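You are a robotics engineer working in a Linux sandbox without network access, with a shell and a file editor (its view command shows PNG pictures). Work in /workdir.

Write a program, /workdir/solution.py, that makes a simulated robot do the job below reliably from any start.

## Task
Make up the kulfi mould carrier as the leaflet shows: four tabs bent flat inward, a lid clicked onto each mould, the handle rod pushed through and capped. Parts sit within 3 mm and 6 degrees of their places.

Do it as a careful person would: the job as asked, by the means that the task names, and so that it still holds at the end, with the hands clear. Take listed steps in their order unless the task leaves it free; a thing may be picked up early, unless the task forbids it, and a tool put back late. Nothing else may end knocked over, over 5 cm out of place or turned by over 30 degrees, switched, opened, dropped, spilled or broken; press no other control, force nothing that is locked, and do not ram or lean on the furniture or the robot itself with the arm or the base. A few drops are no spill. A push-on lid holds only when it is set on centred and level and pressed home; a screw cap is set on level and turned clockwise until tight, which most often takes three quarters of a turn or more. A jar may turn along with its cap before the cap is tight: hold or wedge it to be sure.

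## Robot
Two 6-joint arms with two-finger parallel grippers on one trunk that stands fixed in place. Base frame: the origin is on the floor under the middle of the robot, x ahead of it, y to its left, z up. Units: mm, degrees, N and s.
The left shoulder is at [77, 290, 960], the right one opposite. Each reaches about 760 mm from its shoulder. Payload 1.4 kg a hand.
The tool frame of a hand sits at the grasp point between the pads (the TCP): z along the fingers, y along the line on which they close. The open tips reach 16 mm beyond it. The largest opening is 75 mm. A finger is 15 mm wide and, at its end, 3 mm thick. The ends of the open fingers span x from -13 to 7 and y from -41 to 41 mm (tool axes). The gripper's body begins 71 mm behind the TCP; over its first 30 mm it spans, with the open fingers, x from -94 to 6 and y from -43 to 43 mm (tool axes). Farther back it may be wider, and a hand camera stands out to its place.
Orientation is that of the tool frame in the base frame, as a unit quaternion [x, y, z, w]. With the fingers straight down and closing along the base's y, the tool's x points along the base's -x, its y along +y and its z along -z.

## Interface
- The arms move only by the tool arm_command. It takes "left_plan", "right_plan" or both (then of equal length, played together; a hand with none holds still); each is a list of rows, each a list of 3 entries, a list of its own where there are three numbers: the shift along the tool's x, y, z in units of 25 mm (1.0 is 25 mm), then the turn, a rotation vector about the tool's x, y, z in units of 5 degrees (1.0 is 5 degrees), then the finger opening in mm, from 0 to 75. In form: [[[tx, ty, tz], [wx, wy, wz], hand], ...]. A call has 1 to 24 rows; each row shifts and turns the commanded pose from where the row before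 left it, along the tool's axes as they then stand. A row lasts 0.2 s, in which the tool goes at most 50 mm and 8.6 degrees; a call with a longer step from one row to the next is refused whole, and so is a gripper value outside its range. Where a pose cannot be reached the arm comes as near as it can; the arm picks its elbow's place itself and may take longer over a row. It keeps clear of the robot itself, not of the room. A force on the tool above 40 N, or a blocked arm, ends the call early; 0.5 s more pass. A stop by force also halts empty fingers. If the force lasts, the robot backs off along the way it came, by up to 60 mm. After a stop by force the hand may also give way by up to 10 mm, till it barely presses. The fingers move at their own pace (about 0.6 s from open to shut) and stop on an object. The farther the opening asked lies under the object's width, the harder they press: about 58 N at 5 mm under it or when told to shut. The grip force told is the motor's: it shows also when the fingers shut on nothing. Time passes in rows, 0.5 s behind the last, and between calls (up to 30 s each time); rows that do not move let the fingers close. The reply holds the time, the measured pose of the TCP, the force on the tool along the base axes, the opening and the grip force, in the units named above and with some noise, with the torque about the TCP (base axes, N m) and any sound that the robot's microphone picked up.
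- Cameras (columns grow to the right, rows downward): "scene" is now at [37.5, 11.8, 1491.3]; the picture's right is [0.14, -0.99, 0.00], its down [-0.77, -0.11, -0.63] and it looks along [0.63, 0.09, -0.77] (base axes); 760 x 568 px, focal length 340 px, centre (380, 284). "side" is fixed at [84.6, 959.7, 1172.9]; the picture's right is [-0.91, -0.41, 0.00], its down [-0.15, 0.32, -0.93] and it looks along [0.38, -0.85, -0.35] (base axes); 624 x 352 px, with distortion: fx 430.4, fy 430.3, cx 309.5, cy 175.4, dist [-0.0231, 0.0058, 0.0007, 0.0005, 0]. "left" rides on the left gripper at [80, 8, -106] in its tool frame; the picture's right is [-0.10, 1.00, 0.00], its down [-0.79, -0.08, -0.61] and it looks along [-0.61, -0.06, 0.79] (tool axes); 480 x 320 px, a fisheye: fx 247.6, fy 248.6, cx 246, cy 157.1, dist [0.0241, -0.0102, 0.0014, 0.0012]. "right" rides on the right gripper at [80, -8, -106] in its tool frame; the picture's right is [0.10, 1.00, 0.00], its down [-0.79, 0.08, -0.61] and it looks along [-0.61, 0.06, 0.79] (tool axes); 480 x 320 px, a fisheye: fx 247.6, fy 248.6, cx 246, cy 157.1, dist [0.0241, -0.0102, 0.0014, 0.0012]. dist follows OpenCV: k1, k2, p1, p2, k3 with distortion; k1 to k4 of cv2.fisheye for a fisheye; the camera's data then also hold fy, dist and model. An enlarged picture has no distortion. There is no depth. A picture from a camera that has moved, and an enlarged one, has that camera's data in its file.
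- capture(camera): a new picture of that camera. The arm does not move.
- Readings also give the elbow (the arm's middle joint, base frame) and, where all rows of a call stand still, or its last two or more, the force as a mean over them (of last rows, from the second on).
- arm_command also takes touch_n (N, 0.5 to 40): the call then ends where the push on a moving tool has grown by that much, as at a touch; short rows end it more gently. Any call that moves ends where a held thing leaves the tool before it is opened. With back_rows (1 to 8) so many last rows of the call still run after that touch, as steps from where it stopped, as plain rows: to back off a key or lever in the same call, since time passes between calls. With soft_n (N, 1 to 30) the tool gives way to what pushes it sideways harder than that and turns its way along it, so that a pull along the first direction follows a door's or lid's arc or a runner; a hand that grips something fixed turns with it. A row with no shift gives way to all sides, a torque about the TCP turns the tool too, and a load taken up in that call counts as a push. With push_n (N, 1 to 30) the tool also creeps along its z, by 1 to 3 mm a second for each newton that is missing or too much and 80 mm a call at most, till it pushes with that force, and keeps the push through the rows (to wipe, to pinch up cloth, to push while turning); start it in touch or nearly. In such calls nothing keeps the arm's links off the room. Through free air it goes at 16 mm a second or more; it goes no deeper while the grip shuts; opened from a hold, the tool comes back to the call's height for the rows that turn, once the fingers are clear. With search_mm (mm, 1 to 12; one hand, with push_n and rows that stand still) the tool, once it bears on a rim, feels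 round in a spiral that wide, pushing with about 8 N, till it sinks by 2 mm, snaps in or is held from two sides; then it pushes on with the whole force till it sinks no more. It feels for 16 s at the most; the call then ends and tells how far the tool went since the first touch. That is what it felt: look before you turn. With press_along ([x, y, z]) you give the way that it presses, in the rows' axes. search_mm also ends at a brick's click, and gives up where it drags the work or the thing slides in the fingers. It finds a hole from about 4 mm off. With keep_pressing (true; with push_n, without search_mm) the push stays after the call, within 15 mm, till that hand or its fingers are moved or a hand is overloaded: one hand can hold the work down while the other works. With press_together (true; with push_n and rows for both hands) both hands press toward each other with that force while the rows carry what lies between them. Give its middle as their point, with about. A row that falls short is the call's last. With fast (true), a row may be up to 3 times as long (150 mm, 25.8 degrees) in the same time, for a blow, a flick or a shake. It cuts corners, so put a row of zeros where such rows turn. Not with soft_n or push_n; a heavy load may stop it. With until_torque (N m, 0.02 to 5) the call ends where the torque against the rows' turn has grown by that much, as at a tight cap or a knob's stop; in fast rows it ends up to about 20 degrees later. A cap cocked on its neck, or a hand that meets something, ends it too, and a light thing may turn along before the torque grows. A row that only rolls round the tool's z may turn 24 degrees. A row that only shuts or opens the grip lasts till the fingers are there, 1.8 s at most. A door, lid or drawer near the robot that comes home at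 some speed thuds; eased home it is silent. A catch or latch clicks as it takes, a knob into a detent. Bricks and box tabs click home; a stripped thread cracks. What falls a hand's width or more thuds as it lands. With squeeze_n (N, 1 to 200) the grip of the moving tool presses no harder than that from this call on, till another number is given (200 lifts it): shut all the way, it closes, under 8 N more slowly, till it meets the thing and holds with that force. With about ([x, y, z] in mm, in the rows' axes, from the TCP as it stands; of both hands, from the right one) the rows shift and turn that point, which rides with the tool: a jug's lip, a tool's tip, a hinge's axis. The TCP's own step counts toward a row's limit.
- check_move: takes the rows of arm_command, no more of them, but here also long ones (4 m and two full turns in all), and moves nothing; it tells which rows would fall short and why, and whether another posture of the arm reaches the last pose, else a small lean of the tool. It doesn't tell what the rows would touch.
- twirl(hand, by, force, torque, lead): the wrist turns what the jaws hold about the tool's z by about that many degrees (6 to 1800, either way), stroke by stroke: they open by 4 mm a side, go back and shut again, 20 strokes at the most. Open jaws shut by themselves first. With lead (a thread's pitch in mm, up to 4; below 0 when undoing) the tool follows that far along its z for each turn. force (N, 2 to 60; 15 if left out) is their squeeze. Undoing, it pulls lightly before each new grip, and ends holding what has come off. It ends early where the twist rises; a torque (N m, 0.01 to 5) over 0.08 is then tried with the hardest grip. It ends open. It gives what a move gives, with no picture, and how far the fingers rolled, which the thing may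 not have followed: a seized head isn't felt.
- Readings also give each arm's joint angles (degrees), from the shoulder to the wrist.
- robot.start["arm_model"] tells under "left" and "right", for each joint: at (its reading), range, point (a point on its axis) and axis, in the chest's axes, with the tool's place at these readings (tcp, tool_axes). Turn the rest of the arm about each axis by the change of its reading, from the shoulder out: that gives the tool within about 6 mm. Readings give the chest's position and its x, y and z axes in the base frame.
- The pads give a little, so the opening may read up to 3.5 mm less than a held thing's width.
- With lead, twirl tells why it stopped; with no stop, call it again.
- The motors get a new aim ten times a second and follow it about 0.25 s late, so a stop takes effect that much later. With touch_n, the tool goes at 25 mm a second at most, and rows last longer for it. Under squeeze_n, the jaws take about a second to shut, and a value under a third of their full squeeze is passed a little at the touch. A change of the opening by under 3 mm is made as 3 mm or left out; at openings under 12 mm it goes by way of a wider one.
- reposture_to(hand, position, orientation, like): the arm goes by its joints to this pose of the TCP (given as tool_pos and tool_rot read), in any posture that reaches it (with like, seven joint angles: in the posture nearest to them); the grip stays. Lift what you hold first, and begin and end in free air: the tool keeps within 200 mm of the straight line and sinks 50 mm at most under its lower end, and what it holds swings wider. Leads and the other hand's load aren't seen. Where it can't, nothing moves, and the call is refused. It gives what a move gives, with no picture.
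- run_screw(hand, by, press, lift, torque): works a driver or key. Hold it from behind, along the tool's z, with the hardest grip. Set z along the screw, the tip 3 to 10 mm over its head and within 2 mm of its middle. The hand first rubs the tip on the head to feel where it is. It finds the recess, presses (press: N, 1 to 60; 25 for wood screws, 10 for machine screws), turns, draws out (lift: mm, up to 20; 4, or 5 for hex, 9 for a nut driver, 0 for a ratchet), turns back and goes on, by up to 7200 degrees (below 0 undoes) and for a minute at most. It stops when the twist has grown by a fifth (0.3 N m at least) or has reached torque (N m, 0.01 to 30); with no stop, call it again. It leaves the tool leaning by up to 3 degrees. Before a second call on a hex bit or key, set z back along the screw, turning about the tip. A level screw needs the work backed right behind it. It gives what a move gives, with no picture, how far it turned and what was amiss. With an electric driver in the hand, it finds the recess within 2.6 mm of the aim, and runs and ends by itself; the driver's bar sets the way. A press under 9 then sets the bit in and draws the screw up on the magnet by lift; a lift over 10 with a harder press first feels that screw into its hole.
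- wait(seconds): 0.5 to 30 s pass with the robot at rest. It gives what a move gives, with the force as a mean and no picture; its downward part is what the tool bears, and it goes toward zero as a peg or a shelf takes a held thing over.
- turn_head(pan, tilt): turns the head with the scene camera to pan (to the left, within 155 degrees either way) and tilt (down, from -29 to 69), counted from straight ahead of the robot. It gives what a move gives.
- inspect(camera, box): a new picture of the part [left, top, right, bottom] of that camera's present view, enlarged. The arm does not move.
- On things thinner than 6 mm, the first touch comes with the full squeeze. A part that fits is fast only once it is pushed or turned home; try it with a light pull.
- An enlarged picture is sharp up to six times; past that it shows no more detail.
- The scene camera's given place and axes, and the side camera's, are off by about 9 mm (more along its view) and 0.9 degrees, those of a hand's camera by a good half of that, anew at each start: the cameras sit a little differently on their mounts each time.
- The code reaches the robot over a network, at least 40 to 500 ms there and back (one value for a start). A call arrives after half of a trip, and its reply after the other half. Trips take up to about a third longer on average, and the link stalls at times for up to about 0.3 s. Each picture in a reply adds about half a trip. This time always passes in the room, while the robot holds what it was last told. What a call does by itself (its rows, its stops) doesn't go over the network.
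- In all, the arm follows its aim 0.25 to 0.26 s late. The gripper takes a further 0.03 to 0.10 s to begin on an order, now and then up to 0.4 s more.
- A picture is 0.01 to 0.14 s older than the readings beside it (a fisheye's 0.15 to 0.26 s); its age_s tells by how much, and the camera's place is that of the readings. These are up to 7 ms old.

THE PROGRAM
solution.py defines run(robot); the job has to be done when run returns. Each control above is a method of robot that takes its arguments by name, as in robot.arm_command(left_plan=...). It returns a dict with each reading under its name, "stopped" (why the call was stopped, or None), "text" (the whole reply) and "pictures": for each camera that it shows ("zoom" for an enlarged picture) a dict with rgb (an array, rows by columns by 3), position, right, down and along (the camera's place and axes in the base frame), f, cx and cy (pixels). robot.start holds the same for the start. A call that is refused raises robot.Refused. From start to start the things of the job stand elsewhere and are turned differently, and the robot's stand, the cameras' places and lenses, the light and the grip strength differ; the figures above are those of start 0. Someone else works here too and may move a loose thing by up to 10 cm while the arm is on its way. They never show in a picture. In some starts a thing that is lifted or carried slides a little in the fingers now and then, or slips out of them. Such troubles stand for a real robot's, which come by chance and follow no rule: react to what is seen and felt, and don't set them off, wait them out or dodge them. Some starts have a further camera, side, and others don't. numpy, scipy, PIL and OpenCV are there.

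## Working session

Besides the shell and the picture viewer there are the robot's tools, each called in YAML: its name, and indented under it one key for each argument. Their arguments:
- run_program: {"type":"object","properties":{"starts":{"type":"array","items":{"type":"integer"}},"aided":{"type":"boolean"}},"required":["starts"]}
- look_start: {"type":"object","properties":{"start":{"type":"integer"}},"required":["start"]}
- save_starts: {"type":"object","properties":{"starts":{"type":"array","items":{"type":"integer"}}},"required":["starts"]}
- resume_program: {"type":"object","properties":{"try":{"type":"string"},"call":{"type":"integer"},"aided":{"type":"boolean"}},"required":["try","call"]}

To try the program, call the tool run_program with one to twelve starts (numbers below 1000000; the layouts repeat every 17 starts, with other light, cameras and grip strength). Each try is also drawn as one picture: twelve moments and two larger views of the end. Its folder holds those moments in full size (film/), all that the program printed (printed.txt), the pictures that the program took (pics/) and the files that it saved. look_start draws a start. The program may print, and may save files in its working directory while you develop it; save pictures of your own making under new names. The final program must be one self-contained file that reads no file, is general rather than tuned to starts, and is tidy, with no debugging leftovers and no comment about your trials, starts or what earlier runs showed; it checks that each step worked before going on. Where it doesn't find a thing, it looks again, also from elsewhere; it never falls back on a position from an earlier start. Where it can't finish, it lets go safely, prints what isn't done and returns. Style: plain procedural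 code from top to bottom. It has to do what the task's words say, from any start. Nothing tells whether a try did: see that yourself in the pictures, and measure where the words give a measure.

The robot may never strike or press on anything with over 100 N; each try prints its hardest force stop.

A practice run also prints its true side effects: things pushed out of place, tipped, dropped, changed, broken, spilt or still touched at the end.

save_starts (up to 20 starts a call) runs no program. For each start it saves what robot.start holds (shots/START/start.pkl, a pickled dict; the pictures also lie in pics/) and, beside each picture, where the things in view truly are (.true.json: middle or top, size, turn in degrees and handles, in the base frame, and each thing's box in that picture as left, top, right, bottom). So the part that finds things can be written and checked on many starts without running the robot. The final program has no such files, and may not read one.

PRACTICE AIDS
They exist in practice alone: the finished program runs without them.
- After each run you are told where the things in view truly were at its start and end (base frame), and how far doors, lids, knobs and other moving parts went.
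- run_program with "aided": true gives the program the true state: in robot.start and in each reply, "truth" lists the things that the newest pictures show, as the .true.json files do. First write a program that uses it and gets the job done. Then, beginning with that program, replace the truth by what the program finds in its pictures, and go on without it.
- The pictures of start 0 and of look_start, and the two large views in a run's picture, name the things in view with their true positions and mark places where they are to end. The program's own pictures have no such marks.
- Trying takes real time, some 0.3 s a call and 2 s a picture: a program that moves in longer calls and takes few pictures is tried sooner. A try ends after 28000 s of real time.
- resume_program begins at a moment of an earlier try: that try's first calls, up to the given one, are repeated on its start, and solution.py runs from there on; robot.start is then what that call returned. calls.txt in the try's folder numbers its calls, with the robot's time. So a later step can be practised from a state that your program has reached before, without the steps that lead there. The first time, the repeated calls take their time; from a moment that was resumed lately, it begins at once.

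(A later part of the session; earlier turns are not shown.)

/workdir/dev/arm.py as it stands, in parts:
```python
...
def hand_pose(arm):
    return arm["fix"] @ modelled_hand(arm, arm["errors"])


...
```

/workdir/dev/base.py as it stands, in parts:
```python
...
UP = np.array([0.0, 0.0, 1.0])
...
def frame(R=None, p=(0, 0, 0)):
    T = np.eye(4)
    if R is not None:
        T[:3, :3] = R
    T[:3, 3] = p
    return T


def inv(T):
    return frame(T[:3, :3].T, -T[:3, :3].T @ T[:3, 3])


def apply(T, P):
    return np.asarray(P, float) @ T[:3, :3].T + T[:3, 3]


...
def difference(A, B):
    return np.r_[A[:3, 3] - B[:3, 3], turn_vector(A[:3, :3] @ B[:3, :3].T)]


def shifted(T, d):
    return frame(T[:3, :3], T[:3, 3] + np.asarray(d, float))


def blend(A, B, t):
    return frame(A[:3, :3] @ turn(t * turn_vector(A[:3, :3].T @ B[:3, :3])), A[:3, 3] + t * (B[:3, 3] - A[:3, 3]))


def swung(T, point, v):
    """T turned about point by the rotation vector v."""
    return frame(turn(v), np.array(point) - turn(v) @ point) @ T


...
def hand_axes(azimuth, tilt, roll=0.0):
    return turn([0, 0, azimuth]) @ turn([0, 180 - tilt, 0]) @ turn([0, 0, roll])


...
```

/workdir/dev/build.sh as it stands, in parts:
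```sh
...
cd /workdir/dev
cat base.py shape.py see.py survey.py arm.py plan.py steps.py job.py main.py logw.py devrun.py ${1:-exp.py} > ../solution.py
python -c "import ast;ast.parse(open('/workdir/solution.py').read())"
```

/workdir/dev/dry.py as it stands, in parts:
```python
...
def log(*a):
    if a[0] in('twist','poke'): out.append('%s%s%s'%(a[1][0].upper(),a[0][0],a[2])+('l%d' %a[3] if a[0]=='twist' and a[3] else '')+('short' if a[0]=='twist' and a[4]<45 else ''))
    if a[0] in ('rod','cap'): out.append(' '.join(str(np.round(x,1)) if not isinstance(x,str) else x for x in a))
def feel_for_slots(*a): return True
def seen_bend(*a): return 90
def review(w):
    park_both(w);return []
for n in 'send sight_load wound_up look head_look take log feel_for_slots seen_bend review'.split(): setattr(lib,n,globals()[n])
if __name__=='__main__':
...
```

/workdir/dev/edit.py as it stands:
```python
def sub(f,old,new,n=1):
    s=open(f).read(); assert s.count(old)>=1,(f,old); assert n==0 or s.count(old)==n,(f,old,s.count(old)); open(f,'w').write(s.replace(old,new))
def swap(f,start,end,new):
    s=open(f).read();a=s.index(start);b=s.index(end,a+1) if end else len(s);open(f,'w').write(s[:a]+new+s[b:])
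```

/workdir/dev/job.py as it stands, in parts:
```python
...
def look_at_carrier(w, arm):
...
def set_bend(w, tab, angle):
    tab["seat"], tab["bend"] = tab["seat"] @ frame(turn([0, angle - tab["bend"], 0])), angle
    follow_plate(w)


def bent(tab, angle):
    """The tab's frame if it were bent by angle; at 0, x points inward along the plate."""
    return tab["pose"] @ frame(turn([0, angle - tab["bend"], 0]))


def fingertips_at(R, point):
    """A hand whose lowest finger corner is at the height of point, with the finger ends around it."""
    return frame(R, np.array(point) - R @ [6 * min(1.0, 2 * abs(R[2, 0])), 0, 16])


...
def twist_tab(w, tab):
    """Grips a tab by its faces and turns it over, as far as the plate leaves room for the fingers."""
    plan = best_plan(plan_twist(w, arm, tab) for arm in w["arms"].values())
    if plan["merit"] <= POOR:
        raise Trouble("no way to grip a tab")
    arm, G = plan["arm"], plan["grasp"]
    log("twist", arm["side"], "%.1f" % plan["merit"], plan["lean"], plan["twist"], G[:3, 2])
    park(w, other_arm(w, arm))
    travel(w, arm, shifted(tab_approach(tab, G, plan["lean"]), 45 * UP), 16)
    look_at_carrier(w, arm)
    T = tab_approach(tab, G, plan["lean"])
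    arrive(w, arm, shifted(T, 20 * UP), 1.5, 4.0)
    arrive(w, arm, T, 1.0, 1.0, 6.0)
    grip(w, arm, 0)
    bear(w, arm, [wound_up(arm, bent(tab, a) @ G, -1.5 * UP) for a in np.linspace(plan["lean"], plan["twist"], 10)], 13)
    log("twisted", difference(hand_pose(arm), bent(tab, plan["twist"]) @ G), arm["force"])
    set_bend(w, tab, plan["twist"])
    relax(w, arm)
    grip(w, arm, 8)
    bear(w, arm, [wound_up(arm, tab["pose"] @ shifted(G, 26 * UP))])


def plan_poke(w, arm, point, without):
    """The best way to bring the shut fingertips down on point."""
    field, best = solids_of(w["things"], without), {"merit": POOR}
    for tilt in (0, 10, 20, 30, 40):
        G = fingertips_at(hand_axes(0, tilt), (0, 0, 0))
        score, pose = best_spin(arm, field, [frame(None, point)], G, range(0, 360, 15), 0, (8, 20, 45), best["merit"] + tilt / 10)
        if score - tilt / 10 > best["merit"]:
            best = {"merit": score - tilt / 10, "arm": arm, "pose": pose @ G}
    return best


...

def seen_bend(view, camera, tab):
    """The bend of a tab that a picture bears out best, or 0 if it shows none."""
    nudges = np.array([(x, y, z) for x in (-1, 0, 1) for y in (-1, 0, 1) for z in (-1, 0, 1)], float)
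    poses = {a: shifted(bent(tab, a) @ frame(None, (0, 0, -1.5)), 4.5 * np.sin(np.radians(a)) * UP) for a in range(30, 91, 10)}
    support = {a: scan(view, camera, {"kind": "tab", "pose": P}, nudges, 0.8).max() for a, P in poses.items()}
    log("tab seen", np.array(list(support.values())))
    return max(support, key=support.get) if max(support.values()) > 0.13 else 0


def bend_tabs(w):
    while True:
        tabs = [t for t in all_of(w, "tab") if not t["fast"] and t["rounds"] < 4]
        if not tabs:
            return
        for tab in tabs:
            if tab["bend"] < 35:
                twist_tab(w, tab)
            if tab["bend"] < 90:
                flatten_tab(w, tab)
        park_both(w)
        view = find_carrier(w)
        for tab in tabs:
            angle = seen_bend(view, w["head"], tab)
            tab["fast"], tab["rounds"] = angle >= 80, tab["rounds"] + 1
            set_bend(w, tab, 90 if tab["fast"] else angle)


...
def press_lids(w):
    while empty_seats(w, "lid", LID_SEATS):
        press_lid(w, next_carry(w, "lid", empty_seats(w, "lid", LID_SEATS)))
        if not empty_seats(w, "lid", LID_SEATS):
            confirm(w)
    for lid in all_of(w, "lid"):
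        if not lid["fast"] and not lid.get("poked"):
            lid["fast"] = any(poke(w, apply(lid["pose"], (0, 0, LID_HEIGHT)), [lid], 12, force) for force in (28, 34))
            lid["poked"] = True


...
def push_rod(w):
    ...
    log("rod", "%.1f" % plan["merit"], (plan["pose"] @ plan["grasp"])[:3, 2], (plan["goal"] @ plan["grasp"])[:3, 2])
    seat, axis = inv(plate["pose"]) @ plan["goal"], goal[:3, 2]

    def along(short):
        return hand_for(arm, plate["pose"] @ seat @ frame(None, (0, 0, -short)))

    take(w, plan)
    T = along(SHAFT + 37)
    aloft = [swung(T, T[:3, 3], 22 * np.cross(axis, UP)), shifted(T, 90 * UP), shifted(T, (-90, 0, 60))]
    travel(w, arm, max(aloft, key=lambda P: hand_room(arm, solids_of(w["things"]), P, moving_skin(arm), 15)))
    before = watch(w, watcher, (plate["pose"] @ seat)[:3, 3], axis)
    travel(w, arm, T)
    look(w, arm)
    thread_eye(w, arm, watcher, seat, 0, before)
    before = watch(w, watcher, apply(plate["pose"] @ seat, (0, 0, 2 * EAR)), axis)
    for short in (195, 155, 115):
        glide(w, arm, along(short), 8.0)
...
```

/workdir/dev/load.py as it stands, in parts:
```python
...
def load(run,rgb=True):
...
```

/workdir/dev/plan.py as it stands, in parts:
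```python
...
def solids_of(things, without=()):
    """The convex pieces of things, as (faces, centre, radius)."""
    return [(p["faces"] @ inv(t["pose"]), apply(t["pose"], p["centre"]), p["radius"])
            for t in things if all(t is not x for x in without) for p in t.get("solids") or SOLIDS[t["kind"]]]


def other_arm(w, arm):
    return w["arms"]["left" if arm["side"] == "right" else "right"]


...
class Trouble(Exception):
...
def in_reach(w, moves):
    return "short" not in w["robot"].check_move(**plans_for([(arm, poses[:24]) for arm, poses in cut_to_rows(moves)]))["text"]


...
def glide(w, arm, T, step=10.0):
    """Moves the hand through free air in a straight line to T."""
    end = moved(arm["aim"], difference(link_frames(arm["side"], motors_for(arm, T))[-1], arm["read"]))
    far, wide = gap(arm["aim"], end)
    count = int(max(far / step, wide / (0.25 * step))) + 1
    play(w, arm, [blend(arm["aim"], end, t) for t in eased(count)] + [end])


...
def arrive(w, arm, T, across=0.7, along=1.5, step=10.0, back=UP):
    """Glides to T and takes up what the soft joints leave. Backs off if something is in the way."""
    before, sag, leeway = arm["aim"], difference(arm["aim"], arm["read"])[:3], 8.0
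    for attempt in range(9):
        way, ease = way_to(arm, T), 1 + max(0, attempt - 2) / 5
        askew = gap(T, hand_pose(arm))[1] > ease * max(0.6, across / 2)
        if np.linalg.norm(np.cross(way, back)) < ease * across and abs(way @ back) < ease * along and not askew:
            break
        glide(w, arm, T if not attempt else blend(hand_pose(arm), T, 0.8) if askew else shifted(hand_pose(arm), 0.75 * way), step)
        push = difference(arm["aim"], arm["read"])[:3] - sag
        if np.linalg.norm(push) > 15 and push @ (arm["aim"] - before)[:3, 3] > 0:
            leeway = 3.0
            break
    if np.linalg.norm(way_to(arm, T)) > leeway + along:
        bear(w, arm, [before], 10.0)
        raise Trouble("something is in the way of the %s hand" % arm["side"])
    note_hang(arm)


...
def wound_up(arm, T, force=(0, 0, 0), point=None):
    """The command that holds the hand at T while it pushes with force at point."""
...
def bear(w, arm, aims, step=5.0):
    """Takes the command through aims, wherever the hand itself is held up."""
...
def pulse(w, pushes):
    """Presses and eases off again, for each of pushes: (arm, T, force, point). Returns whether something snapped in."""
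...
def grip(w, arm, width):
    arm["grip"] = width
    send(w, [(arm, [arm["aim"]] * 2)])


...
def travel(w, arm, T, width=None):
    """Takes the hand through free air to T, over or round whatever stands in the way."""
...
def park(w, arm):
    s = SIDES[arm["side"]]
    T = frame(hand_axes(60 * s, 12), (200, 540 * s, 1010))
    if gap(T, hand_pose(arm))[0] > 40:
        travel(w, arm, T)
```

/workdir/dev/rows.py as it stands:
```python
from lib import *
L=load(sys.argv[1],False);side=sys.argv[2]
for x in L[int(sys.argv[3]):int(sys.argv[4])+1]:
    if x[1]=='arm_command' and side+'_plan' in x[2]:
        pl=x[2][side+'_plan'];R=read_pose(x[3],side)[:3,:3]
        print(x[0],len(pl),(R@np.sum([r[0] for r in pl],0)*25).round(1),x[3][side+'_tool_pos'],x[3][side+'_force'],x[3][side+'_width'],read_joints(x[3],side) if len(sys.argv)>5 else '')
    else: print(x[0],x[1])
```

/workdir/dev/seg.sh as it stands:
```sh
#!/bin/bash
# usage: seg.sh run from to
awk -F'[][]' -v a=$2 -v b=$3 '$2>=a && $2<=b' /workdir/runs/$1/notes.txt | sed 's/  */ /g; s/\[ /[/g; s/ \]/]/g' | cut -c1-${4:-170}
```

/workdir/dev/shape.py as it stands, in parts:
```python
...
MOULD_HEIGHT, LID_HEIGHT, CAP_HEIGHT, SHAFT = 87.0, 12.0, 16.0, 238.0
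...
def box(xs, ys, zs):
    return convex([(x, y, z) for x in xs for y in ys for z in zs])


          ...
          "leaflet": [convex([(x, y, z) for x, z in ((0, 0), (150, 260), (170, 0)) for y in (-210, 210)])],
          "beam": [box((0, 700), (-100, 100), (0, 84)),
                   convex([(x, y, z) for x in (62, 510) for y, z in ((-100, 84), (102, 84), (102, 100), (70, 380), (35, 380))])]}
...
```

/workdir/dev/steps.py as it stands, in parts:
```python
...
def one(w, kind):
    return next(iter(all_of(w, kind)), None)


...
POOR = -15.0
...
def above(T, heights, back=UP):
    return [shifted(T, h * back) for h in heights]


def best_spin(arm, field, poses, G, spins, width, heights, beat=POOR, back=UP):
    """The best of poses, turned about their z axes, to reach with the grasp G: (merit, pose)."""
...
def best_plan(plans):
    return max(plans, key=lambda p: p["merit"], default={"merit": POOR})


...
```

```bash
cd /workdir/dev; ./seg.sh 036_start91 162 221; cat last.py | head -30; ls ../runs/036_start91/pics | sed -n 1,80p | tr '\n' ' '; python rows.py 036_start91 left 190 198
```

```text
[162] twist left 8.2 0 50 [0. -0. -1.]
[168] look l 0.80/477 [-0.29 0.64 -0.84 0.15 -0.03 0.02] | plate 0.89/184 [3.34 -0.32 0.06 -0. -0. -0.01]
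[174] twisted [-0.7 0.01 0.97 0.9 -0.04 -0.03] [0.1 -0.4 2.2]
[177] poke left 8.4 [0. -0. -1.] [-0.97 0.26 -0.]
[180] look l 0.83/411 [-0.13 0.99 -0.95 0.11 0.05 -0.03] | plate 0.88/163 [0.24 -0.28 0.03 0.01 -0.01 -0.19]
[185] pulse 1
[186] pressed [0.27 -6.08 -2.89 -1.33 0.35 0.01] [-2.8 1.1 0.2] False
[190] head | plate 0.92/311 [-0.35 6.24 0.07 0.01 0. 1.13]
[190] tab seen [0.04 -0.01 0. 0.01 0.07 0.13 0.38]
[190] tab seen [0.03 0. 0. -0. 0.04 0.1 0.35]
[190] tab seen [-0. 0. 0. 0.01 0.03 0.05 0.2]
[190] tab seen [0.05 0.3 0.6 0.58 0.33 0.23 0.16]
[190] poke left 8.2 [0. 0. -1.] [-1. 0. -0.]
[192] look l 0.83/471 [-0.01 -0.02 -0.1 0.08 -0.06 0.01] | plate 0.86/177 [0.12 0.45 0. -0. 0. 0.03]
[196] pulse 1
[197] pressed [1.21 -8.36 -2.18 -2.29 -0.08 -0.14] [1.2 -1.8 1.1] False
[200] head | plate 0.92/311 [-0.59 3.98 0.03 0.02 -0.01 0.67]
[200] tab seen [0.06 0.31 0.63 0.59 0.33 0.23 0.15]
[200] poke left 8.3 [0. 0. -1.] [-1. 0. -0.]
[202] look l 0.82/477 [0.02 0.36 0.09 0.1 -0.05 0.02] | plate 0.90/173 [-0.11 0.46 0. -0. 0. 0.1]
[206] pulse 1
[207] pressed [-0.3 -7.08 -0.9 -1.1 -0.07 0.46] [-3.3 -0.9 0.9] False
[210] head | plate 0.93/311 [-0.4 3.24 0.03 0.02 -0.01 0.45]
[210] tab seen [0.05 0.28 0.61 0.61 0.33 0.24 0.17]
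[210] poke left 8.3 [0. 0. -1.] [-1. 0. -0.]
[212] look l 0.82/489 [0.02 0.24 -0.18 0.05 -0.04 0.07] | plate 0.90/174 [-0.2 0.75 0.02 -0. -0. 0.13]
[217] pulse 1
[218] pressed [1.63 -8.68 -1.49 -1.72 -0.28 0.49] [-0.2 -0.5 1.1] False
[221] head | plate 0.92/311 [-0.38 2.31 0.02 0.01 0. 0.28]
[221] tab seen [0.07 0.32 0.65 0.6 0.33 0.23 0.15]
import sys; sys.path.insert(0,'/workdir/dev')
from load import *
# usage: last.py run cols scale i j k...  (indices into the list of pictures; or from:to by call number)
L=load(sys.argv[1]);P=pics(L);S=[]
for a in sys.argv[4:]:
    if ':' in a: lo,hi=a.split(':');S+=[p for p in P if int(lo)<=p['n']<=int(hi or 9999)]
    else: S.append(P[int(a)])
grid([p['rgb'] for p in S],'/workdir/dev/a.png',int(sys.argv[2]),float(sys.argv[3]),[p['n'] for p in S])
000_left.json 000_left.png 000_right.json 000_right.png 000_scene.json 000_scene.png 000_side.json 000_side.png 005_scene.json 005_scene.png 006_zoom.json 006_zoom.png 007_zoom.json 007_zoom.png 008_zoom.json 008_zoom.png 011_left.json 011_left.png 012_zoom.json 012_zoom.png 015_left.json 015_left.png 018_left.json 018_left.png 022_right.json 022_right.png 023_zoom.json 023_zoom.png 026_right.json 026_right.png 029_right.json 029_right.png 039_right.json 039_right.png 055_right.json 055_right.png 067_left.json 067_left.png 077_left.json 077_left.png 088_left.json 088_left.png 098_zoom.json 098_zoom.png 100_left.json 100_left.png 102_zoom.json 102_zoom.png 120_zoom.json 120_zoom.png 123_left.json 123_left.png 135_left.json 135_left.png 146_left.json 146_left.png 160_left.json 160_left.png 171_left.json 171_left.png 188_right.json 188_right.png 202_left.json 202_left.png 215_left.json 215_left.png 226_zoom.json 226_zoom.png 228_left.json 228_left.png 237_zoom.json 237_zoom.png 239_left.json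 239_left.png 248_zoom.json 248_zoom.png 250_left.json 250_left.png 260_zoom.json 260_zoom.png 190 inspect
191 24 [ -26.7 -600.3 -144.9] [448.7, 70.4, 875.4] [-3.2, 2.3, -0.3] 0.0 
192 capture
193 4 [  0.6   3.5 -27.9] [448.9, 73.2, 847.5] [1.3, -1.1, -0.5] 0.0 
194 2 [0.6 0.5 0.1] [449.0, 73.5, 847.4] [-0.9, 0.5, 0.1] 0.0 
195 6 [  0.5  -0.7 -17.7] [451.0, 70.6, 838.0] [2.2, -1.6, 2.1] 0.0 
196 check_move
197 22 [-1.5  1.4 -4.4] [450.2, 64.1, 827.7] [1.2, -1.8, 1.1] 0.0 
198 6 [ 1.5 -0.6 49.6] [448.1, 72.7, 871.8] [-1.1, -0.2, -0.7] 0.0 
```

```bash
cd /workdir/dev; cat > t71.py <<'E'
import glob,re,numpy as np
def nums(s): return [float(x) for x in re.findall(r'-?\d+\.?\d*(?:e-?\d+)?',s)]
rows=[]
for f in sorted(glob.glob('/workdir/runs/0[23][0-9]_start*/notes.txt')):
    if f.split('/')[3]<'028': continue
    L=open(f).read().split('\n');pk=[];rnd=0;seen=[]
    for l in L:
        l2=l.split('] ',1)[-1]
        if l2.startswith('poke'):
            if seen: pk=[];seen=[];rnd+=1
            n=nums(l2);pk.append([l2.split()[1][0],n[1:4],n[4:7]])
        if l2.startswith('pressed') and pk: pk[-1].append(nums(l2)[:3])
        if l2.startswith('tab seen'):
            a=np.array(nums(l2));k=len(seen);seen.append(30+10*a.argmax())
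            if k<len(pk) and len(pk[k])>3: rows.append((f.split('/')[3],rnd,k,*pk[k],seen[-1],a.max()))
print(len(rows))
for r in rows:
    if r[7]<80 or abs(r[6][1])>3.5: print(r)
al=np.array([abs(r[5][1]) for r in rows]);sl=np.array([abs(r[6][1]) for r in rows]);ti=np.array([-r[4][2] for r in rows])
for lo,hi in((0,.3),(.3,.6),(.6,.9),(.9,1.01)):
    m=(al>=lo)&(al<hi);print(lo,hi,m.sum(),sl[m].mean().round(2),sl[m].max())
print(np.unique(ti.round(2),return_counts=True))
E
python t71.py
```

```text
167
('028_start20', 0, 0, 'l', [-0.0, -0.0, -1.0], [0.0, 1.0, -0.0], [-0.32, -4.17, -0.58], np.int64(90), np.float64(0.66))
('028_start20', 0, 1, 'l', [0.0, -0.0, -1.0], [-0.97, 0.26, -0.0], [3.31, 9.75, -0.4], np.int64(50), np.float64(0.7))
('028_start22', 0, 1, 'l', [0.0, -0.0, -1.0], [-0.97, 0.26, -0.0], [3.54, 7.03, -0.69], np.int64(50), np.float64(0.67))
('028_start25', 0, 1, 'l', [0.0, -0.0, -1.0], [-0.97, 0.26, -0.0], [1.6, 8.35, -2.84], np.int64(50), np.float64(0.66))
('028_start27', 0, 1, 'l', [0.0, -0.0, -1.0], [-0.97, 0.26, -0.0], [2.36, 5.07, -1.83], np.int64(40), np.float64(0.77))
('028_start27', 0, 3, 'r', [0.12, 0.12, -0.98], [-0.7, -0.7, -0.17], [0.82, 3.58, -0.63], np.int64(90), np.float64(0.51))
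('028_start28', 0, 0, 'l', [-0.0, -0.0, -1.0], [0.0, 1.0, -0.0], [0.46, -4.18, -1.03], np.int64(90), np.float64(0.53))
('028_start28', 0, 2, 'r', [0.0, 0.0, -1.0], [-0.0, -1.0, -0.0], [0.48, 3.67, -0.55], np.int64(90), np.float64(0.53))
('028_start32', 0, 3, 'l', [0.0, 0.0, -1.0], [-1.0, 0.0, -0.0], [0.45, -5.97, -0.2], np.int64(50), np.float64(0.76))
('028_start32', 1, 0, 'l', [0.0, 0.0, -1.0], [-1.0, 0.0, -0.0], [2.36, -7.03, -1.52], np.int64(50), np.float64(0.75))
('028_start47', 0, 1, 'l', [0.0, -0.0, -1.0], [-0.97, 0.26, -0.0], [0.55, -4.5, -0.78], np.int64(90), np.float64(0.42))
('028_start50', 0, 1, 'r', [0.0, 0.0, -1.0], [-0.0, -1.0, -0.0], [1.36, 4.19, -0.36], np.int64(90), np.float64(0.51))
('028_start50', 0, 2, 'l', [0.0, -0.0, -1.0], [-0.97, 0.26, -0.0], [2.34, 2.29, -2.16], np.int64(40), np.float64(0.71))
('033_start51', 0, 1, 'l', [0.0, -0.0, -1.0], [-0.97, 0.26, -0.0], [0.36, 3.87, -1.81], np.int64(40), np.float64(0.63))
('033_start52', 0, 2, 'r', [-0.0, 0.0, -1.0], [0.71, -0.71, -0.0], [2.0, 3.72, 0.01], np.int64(90), np.float64(0.47))
('033_start53', 0, 0, 'l', [-0.0, -0.0, -1.0], [0.0, 1.0, -0.0], [-0.16, -3.82, -1.77], np.int64(90), np.float64(0.69))
('033_start53', 0, 1, 'l', [0.0, -0.0, -1.0], [-0.97, 0.26, -0.0], [3.48, 8.15, -2.06], np.int64(50), np.float64(0.7))
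('033_start54', 0, 2, 'r', [0.0, 0.0, -1.0], [-0.0, -1.0, -0.0], [1.5, 4.24, -0.14], np.int64(90), np.float64(0.23))
('033_start54', 0, 3, 'l', [0.0, -0.0, -1.0], [-0.97, 0.26, -0.0], [-1.05, 3.58, -0.99], np.int64(90), np.float64(0.15))
('033_start55', 0, 2, 'l', [0.0, -0.0, -1.0], [-0.97, 0.26, -0.0], [2.57, 3.7, -2.82], np.int64(40), np.float64(0.77))
('033_start56', 0, 2, 'r', [0.0, 0.0, -1.0], [-0.0, -1.0, -0.0], [0.76, 4.68, -1.32], np.int64(90), np.float64(0.28))
('033_start56', 0, 3, 'l', [0.0, 0.0, -1.0], [-1.0, 0.0, -0.0], [1.17, -4.31, -1.41], np.int64(50), np.float64(0.62))
('033_start57', 0, 1, 'l', [0.0, -0.0, -1.0], [-0.97, 0.26, -0.0], [3.9, 7.51, -0.71], np.int64(50), np.float64(0.6))
('033_start57', 0, 2, 'r', [-0.0, 0.0, -1.0], [0.5, -0.87, -0.0], [-0.69, 3.64, -0.85], np.int64(90), np.float64(0.4))
('033_start57', 1, 0, 'l', [0.0, -0.0, -1.0], [-0.97, 0.26, -0.0], [1.09, 7.8, -1.92], np.int64(50), np.float64(0.63))
('033_start58', 0, 1, 'l', [0.0, -0.0, -1.0], [-0.97, 0.26, -0.0], [5.41, 6.67, -2.25], np.int64(50), np.float64(0.71))
('033_start58', 0, 2, 'r', [-0.0, 0.0, -1.0], [0.26, -0.97, -0.0], [1.24, 3.55, -0.18], np.int64(90), np.float64(0.37))
('033_start61', 0, 0, 'l', [-0.0, -0.0, -1.0], [0.0, 1.0, -0.0], [0.22, -4.17, -0.68], np.int64(90), np.float64(0.6))
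('033_start61', 0, 1, 'l', [0.0, -0.0, -1.0], [-0.97, 0.26, -0.0], [1.97, -5.09, -0.58], np.int64(90), np.float64(0.46))
('033_start61', 0, 2, 'r', [0.0, 0.0, -1.0], [-0.0, -1.0, -0.0], [1.06, 3.89, -1.09], np.int64(90), np.float64(0.54))
('033_start64', 0, 1, 'l', [0.0, -0.0, -1.0], [-0.97, 0.26, -0.0], [0.78, -4.93, -1.47], np.int64(90), np.float64(0.43))
('033_start64', 0, 2, 'r', [0.0, 0.0, -1.0], [-0.0, -1.0, -0.0], [2.56, 3.82, -1.29], np.int64(90), np.float64(0.56))
('033_start65', 0, 1, 'l', [0.0, -0.0, -1.0], [-0.97, 0.26, -0.0], [3.86, 2.87, -1.51], np.int64(40), np.float64(0.68))
('033_start65', 1, 0, 'l', [0.0, -0.0, -1.0], [-0.97, 0.26, -0.0], [0.34, -5.22, -1.56], np.int64(90), np.float64(0.31))
('036_start100', 0, 0, 'l', [-0.0, -0.0, -1.0], [0.0, 1.0, -0.0], [0.86, -5.22, -1.59], np.int64(90), np.float64(0.68))
('036_start100', 0, 1, 'l', [0.0, -0.0, -1.0], [-0.97, 0.26, -0.0], [3.05, 7.63, -1.52], np.int64(50), np.float64(0.72))
('036_start101', 0, 1, 'l', [0.0, -0.0, -1.0], [-0.97, 0.26, -0.0], [1.69, 3.87, -2.02], np.int64(40), np.float64(0.76))
('036_start101', 0, 2, 'r', [0.0, 0.0, -1.0], [-0.0, -1.0, -0.0], [1.5, 5.03, -0.85], np.int64(90), np.float64(0.54))
('036_start101', 1, 0, 'l', [0.0, -0.0, -1.0], [-0.97, 0.26, -0.0], [1.19, -3.57, -0.34], np.int64(90), np.float64(0.55))
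('036_start81', 0, 1, 'l', [0.0, -0.0, -1.0], [-0.97, 0.26, -0.0], [-0.3, 3.89, -2.06], np.int64(40), np.float64(0.76))
('036_start81', 0, 2, 'r', [0.0, 0.0, -1.0], [-0.0, -1.0, -0.0], [1.38, 4.6, -1.32], np.int64(90), np.float64(0.5))
('036_start81', 0, 3, 'r', [0.12, 0.12, -0.98], [-0.7, -0.7, -0.17], [2.07, 4.78, -0.81], np.int64(90), np.float64(0.47))
('036_start85', 0, 1, 'l', [0.0, -0.0, -1.0], [-0.97, 0.26, -0.0], [0.74, 3.29, -2.24], np.int64(40), np.float64(0.76))
('036_start85', 1, 0, 'l', [0.0, -0.0, -1.0], [-0.97, 0.26, -0.0], [0.06, -5.48, -1.67], np.int64(90), np.float64(0.5))
('036_start87', 0, 0, 'l', [-0.0, -0.0, -1.0], [0.0, 1.0, -0.0], [2.28, -4.82, -1.24], np.int64(90), np.float64(0.71))
('036_start89', 0, 0, 'r', [0.12, 0.12, -0.98], [-0.7, -0.7, -0.17], [-1.1, 3.53, -0.57], np.int64(90), np.float64(0.45))
('036_start89', 0, 2, 'l', [0.0, -0.0, -1.0], [-0.97, 0.26, -0.0], [1.4, 6.0, -3.02], np.int64(40), np.float64(0.74))
('036_start89', 1, 0, 'l', [0.0, -0.0, -1.0], [-0.97, 0.26, -0.0], [0.46, -5.24, -2.07], np.int64(90), np.float64(0.44))
('036_start91', 0, 3, 'l', [0.0, -0.0, -1.0], [-0.97, 0.26, -0.0], [0.27, -6.08, -2.89], np.int64(50), np.float64(0.6))
('036_start91', 1, 0, 'l', [0.0, 0.0, -1.0], [-1.0, 0.0, -0.0], [1.21, -8.36, -2.18], np.int64(50), np.float64(0.63))
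('036_start91', 2, 0, 'l', [0.0, 0.0, -1.0], [-1.0, 0.0, -0.0], [-0.3, -7.08, -0.9], np.int64(50), np.float64(0.61))
('036_start91', 3, 0, 'l', [0.0, 0.0, -1.0], [-1.0, 0.0, -0.0], [1.63, -8.68, -1.49], np.int64(50), np.float64(0.65))
('036_start94', 0, 2, 'r', [0.0, 0.0, -1.0], [-0.0, -1.0, -0.0], [1.02, 3.54, -1.8], np.int64(90), np.float64(0.57))
('036_start95', 0, 1, 'l', [0.0, -0.0, -1.0], [-0.97, 0.26, -0.0], [0.35, -4.88, -1.65], np.int64(90), np.float64(0.36))
('036_start95', 0, 2, 'r', [0.0, 0.0, -1.0], [-0.0, -1.0, -0.0], [-0.75, 4.12, -0.65], np.int64(90), np.float64(0.59))
('036_start97', 0, 1, 'l', [0.0, -0.0, -1.0], [-0.97, 0.26, -0.0], [1.54, -3.66, -0.09], np.int64(90), np.float64(0.51))
('036_start97', 0, 2, 'r', [0.0, 0.0, -1.0], [-0.0, -1.0, -0.0], [0.93, 3.76, -0.1], np.int64(90), np.float64(0.6))
('036_start98', 0, 1, 'l', [0.0, -0.0, -1.0], [-0.97, 0.26, -0.0], [0.68, -4.62, -2.55], np.int64(90), np.float64(0.34))
('036_start98', 0, 2, 'r', [0.0, 0.0, -1.0], [-0.0, -1.0, -0.0], [1.06, 3.95, -1.22], np.int64(90), np.float64(0.56))
0 0.3 72 4.03 9.75
0.3 0.6 7 2.04 3.14
0.6 0.9 19 2.26 4.78
0.9 1.01 69 2.9 5.22
(array([0.98, 1.  ]), array([ 14, 153]))
```

```bash
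cd /workdir/dev; cat > e.py <<'E'
from edit import *
swap('job.py','def plan_poke(','def seen_bend(','''def plan_poke(w, arm, spot, without):
    """The best way to bring the shut fingertips down on spot. With their long side along its x axis they slip off least."""
    field, best = solids_of(w["things"], without), {"merit": POOR}
    lengthwise = [a + b for a in (0, 180) for b in range(-45, 46, 15)]
    for spins, tilt, cost in [(s, t, t / 10 + c) for s, c in ((lengthwise, 0), (range(0, 360, 15), 8)) for t in (0, 10, 20, 30, 40)]:
        G = fingertips_at(hand_axes(0, tilt), (0, 0, 0))
        score, pose = best_spin(arm, field, [spot], G, spins, 0, (8, 20, 45), best["merit"] + cost)
        if score - cost > best["merit"]:
            best = {"merit": score - cost, "arm": arm, "pose": pose @ G}
    return best


def poke(w, spot, without, clear, force):
    """Presses down on a spot of the carrier with the shut fingertips, from clear mm above. Returns whether it snapped."""
    plan, plate = best_plan(plan_poke(w, arm, spot, without) for arm in w["arms"].values()), one(w, "plate")
    if plan["merit"] <= POOR:
        raise Trouble("no way to press on a %s" % without[0]["kind"])
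    arm, G = plan["arm"], inv(plate["pose"]) @ plan["pose"]
    log("poke", arm["side"], "%.1f" % plan["merit"], plan["pose"][:3, 2], plan["pose"][:3, 0])
    park(w, other_arm(w, arm))
    travel(w, arm, shifted(plan["pose"], 45 * UP), 0)
    look_at_carrier(w, arm)
    T = plate["pose"] @ G
    arrive(w, arm, shifted(T, clear * UP), 1.0, 2.0)
    w["heard"] = ""
    bear(w, arm, [wound_up(arm, T)], 4)
    snapped = pulse(w, [(arm, T, -force * UP, apply(T, (3, 0, 16)))])
    log("pressed", difference(hand_pose(arm), T), arm["force"], snapped)
    bear(w, arm, [wound_up(arm, shifted(T, 45 * UP))], 12)
    return snapped


def flatten_tab(w, tab):
    under_tip = np.clip(22 * np.sin(np.radians(tab["bend"])) - 2, 10, 16)
    poke(w, bent(tab, 0) @ frame(None, (under_tip, 0, 3)), [tab], 18, 19)
    set_bend(w, tab, 90)


''')
sub('job.py','poke(w, apply(lid["pose"], (0, 0, LID_HEIGHT)), [lid], 12, force)','poke(w, shifted(lid["pose"], LID_HEIGHT * UP), [lid], 12, force)')
sub('job.py','t["rounds"] < 4','t["rounds"] < 6')
sub('plan.py','''        if np.linalg.norm(np.cross(way, back)) < ease * across and abs(way @ back) < ease * along and not askew:
            break
        glide(w, arm, T if not attempt else blend(hand_pose(arm), T, 0.8) if askew else shifted(hand_pose(arm), 0.75 * way), step)
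''','''        left = [part for part, most in ((way - (way @ back) * back, across), ((way @ back) * back, along)) if np.linalg.norm(part) > ease * most]
        if not left and not askew:
            break
        glide(w, arm, T if not attempt else blend(hand_pose(arm), T, 0.8) if askew else shifted(hand_pose(arm), 0.75 * sum(left)), step)
''')
sub('steps.py','''    arrive(w, arm, T, 1.0, 1.0, 6.0)
    grip(w, arm, 0)
    if abs(arm''','''    arrive(w, arm, T, 2.5 if thing["kind"] == "lid" else 1.0, 1.0, 6.0)
    grip(w, arm, 0)
    if abs(arm''')
sub('shape.py','"beam": [box((0, 700), (-100, 100), (0, 84)),','"beam": [box((0, 700), (-100, 100), (0, 84)), box((-15, 70), (-100, 100), (0, 120)),')
sub('dry.py',"def seen_bend(*a): return 90","def seen_bend(*a): return 90\ndef in_reach(*a): return True")
sub('dry.py',"feel_for_slots seen_bend review'","feel_for_slots seen_bend review in_reach'")
E
python e.py; ./seg.sh 036_start89 470 520; grep -n "def lib\|exec\|MOD" lib.py | head
```

```text
[470] pulse 1
[471] TEXT heard: snap
[471] lid pressed True [-0.06 0.64 -3.59 0.02 0.42 0.12]
[477] head | plate 0.92/227 [0.03 -1.49 -0.31 -0.07 0. 0.11]
[477] seat lid True 0.96/54 [0.04 -1.89 -0.]
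[477] seat lid True 0.98/54 [-1.48 0.64 -0.02]
[477] seat lid True 0.96/54 [0.11 -0.57 -0.]
[477] seat lid True 1.00/54 [-0.18 -0.85 -0.01]
[477] seat lid True 0.96/54 [1.63 -0.2 -0.]
[477] seat lid True 1.00/54 [-0.29 -0.75 -0.01]
[478] CHECKPOINT presslids 1010.90_188.7_208.9
[478] rod 5.9 [-0. 0. -1.] [-0.28 0. -0.96]
[478] TAKE left rod [408. 431. 780.] tilt 0 merit 5.9 [393. 168. 895.]
[481] look l 0.94/53 [0.45 -1.06 0.75 -0.13 -0.18 0.03] | rod 0.79/68 [-0.58 1.3 -0. 0.01 -0. -0.3]
[487] TROUBLE a pose is out of the left arm's reach ['wrapped', 'push_rod', 'travel']
[490] load rod 0.89 [0.05 -0.04 -1.03 -0.33 0.76 0.03]
[490] look l 0.98/56 [0.66 -1.63 0.56 -0.15 -0.17 -0.01]
[493] set down [0.37 0.11 -0.61 0.18 -0.2 -0.08]
[501] head | plate 0.92/226 [0.11 -0.01 -0.26 -0.02 0.01 -0.07]
[501] seat lid True 0.94/54 [0.07 -1.96 0.]
[501] seat lid True 0.96/54 [-1.57 0.62 -0.02]
[501] seat lid True 0.96/54 [0.17 -0.55 -0.01]
[501] seat lid True 0.98/54 [-0.23 -0.86 -0.01]
[501] seat lid True 0.98/54 [1.69 -0.18 -0.]
[501] seat lid True 1.00/54 [-0.29 -0.7 -0.01]
[501] surveyed {} []
[502] CHECKPOINT surveyagain 1049.30_188.9_208.7
[502] rod 3.9 [0.39 0.22 -0.89] [0. 0.21 -0.98]
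[502] TAKE left rod [408. 431. 780.] tilt 27 merit 3.9 [394. 168. 894.]
[505] look l 1.00/28 [0.28 -0.92 0.86 -0.03 -0.17 -0.07] | rod 0.84/64 [-0.35 1.36 -0.14 0.26 0.01 -0.57]
[516] load rod 0.85 [-0.04 -0.25 -0.9 -0.06 0.68 0.01]
[516] look l 1.00/30 [0.62 -1.74 0.18 -0.15 -0.16 -0.08]
[517] head | plate 0.83/83 [1.08 -0.15 -0.02 0.04 0.01 0.17]
6:    if os.path.exists(_f): exec(compile(open(_f).read(),_f,'exec'))
```

```bash
cd /workdir/dev; cat > e.py <<'E'
from edit import *
sub('job.py','aloft = [swung(T, T[:3, 3], 22 * np.cross(axis, UP)), shifted(T, 90 * UP), shifted(T, (-90, 0, 60))]',
 'aloft = [swung(T, T[:3, 3], 22 * np.cross(axis, UP))] + [shifted(T, d) for d in ((0, 0, 90), (-90, 0, 60), (60, 0, 80), (80, 0, 40))]')
E
python e.py; python -c "
import pickle;W=pickle.load(open('world.pkl','rb'));print(list(W))"
(OMP_NUM_THREADS=1 python dry.py 0 1 2 3 4 5 6 7 8 > d1.txt 2>&1 &  OMP_NUM_THREADS=1 python dry.py 9 10 11 12 13 14 15 16 > d2.txt 2>&1; wait); cat d1.txt d2.txt | cut -c1-700
```

```text
[1, 2, 3, 4, 5, 6, 9, 10, 13, 14, 15, 16]
Traceback (most recent call last):
  File "/workdir/dev/dry.py", line 59, in <module>
    step(w);out.append('|')
    ~~~~^^^
  File "/workdir/dev/job.py", line 732, in push_rod
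    before = watch(w, watcher, (plate["pose"] @ seat)[:3, 3], axis)
  File "/workdir/dev/job.py", line 561, in watch
    note_reading(w, w["robot"].wait(seconds=1.5))
                    ^^^^^^^^^^^^^^^
AttributeError: type object 'R' has no attribute 'wait'
Traceback (most recent call last):
  File "/workdir/dev/dry.py", line 59, in <module>
    step(w);out.append('|')
    ~~~~^^^
  File "/workdir/dev/job.py", line 732, in push_rod
    before = watch(w, watcher, (plate["pose"] @ seat)[:3, 3], axis)
  File "/workdir/dev/job.py", line 561, in watch
    note_reading(w, w["robot"].wait(seconds=1.5))
                    ^^^^^^^^^^^^^^^
AttributeError: type object 'R' has no attribute 'wait'
```

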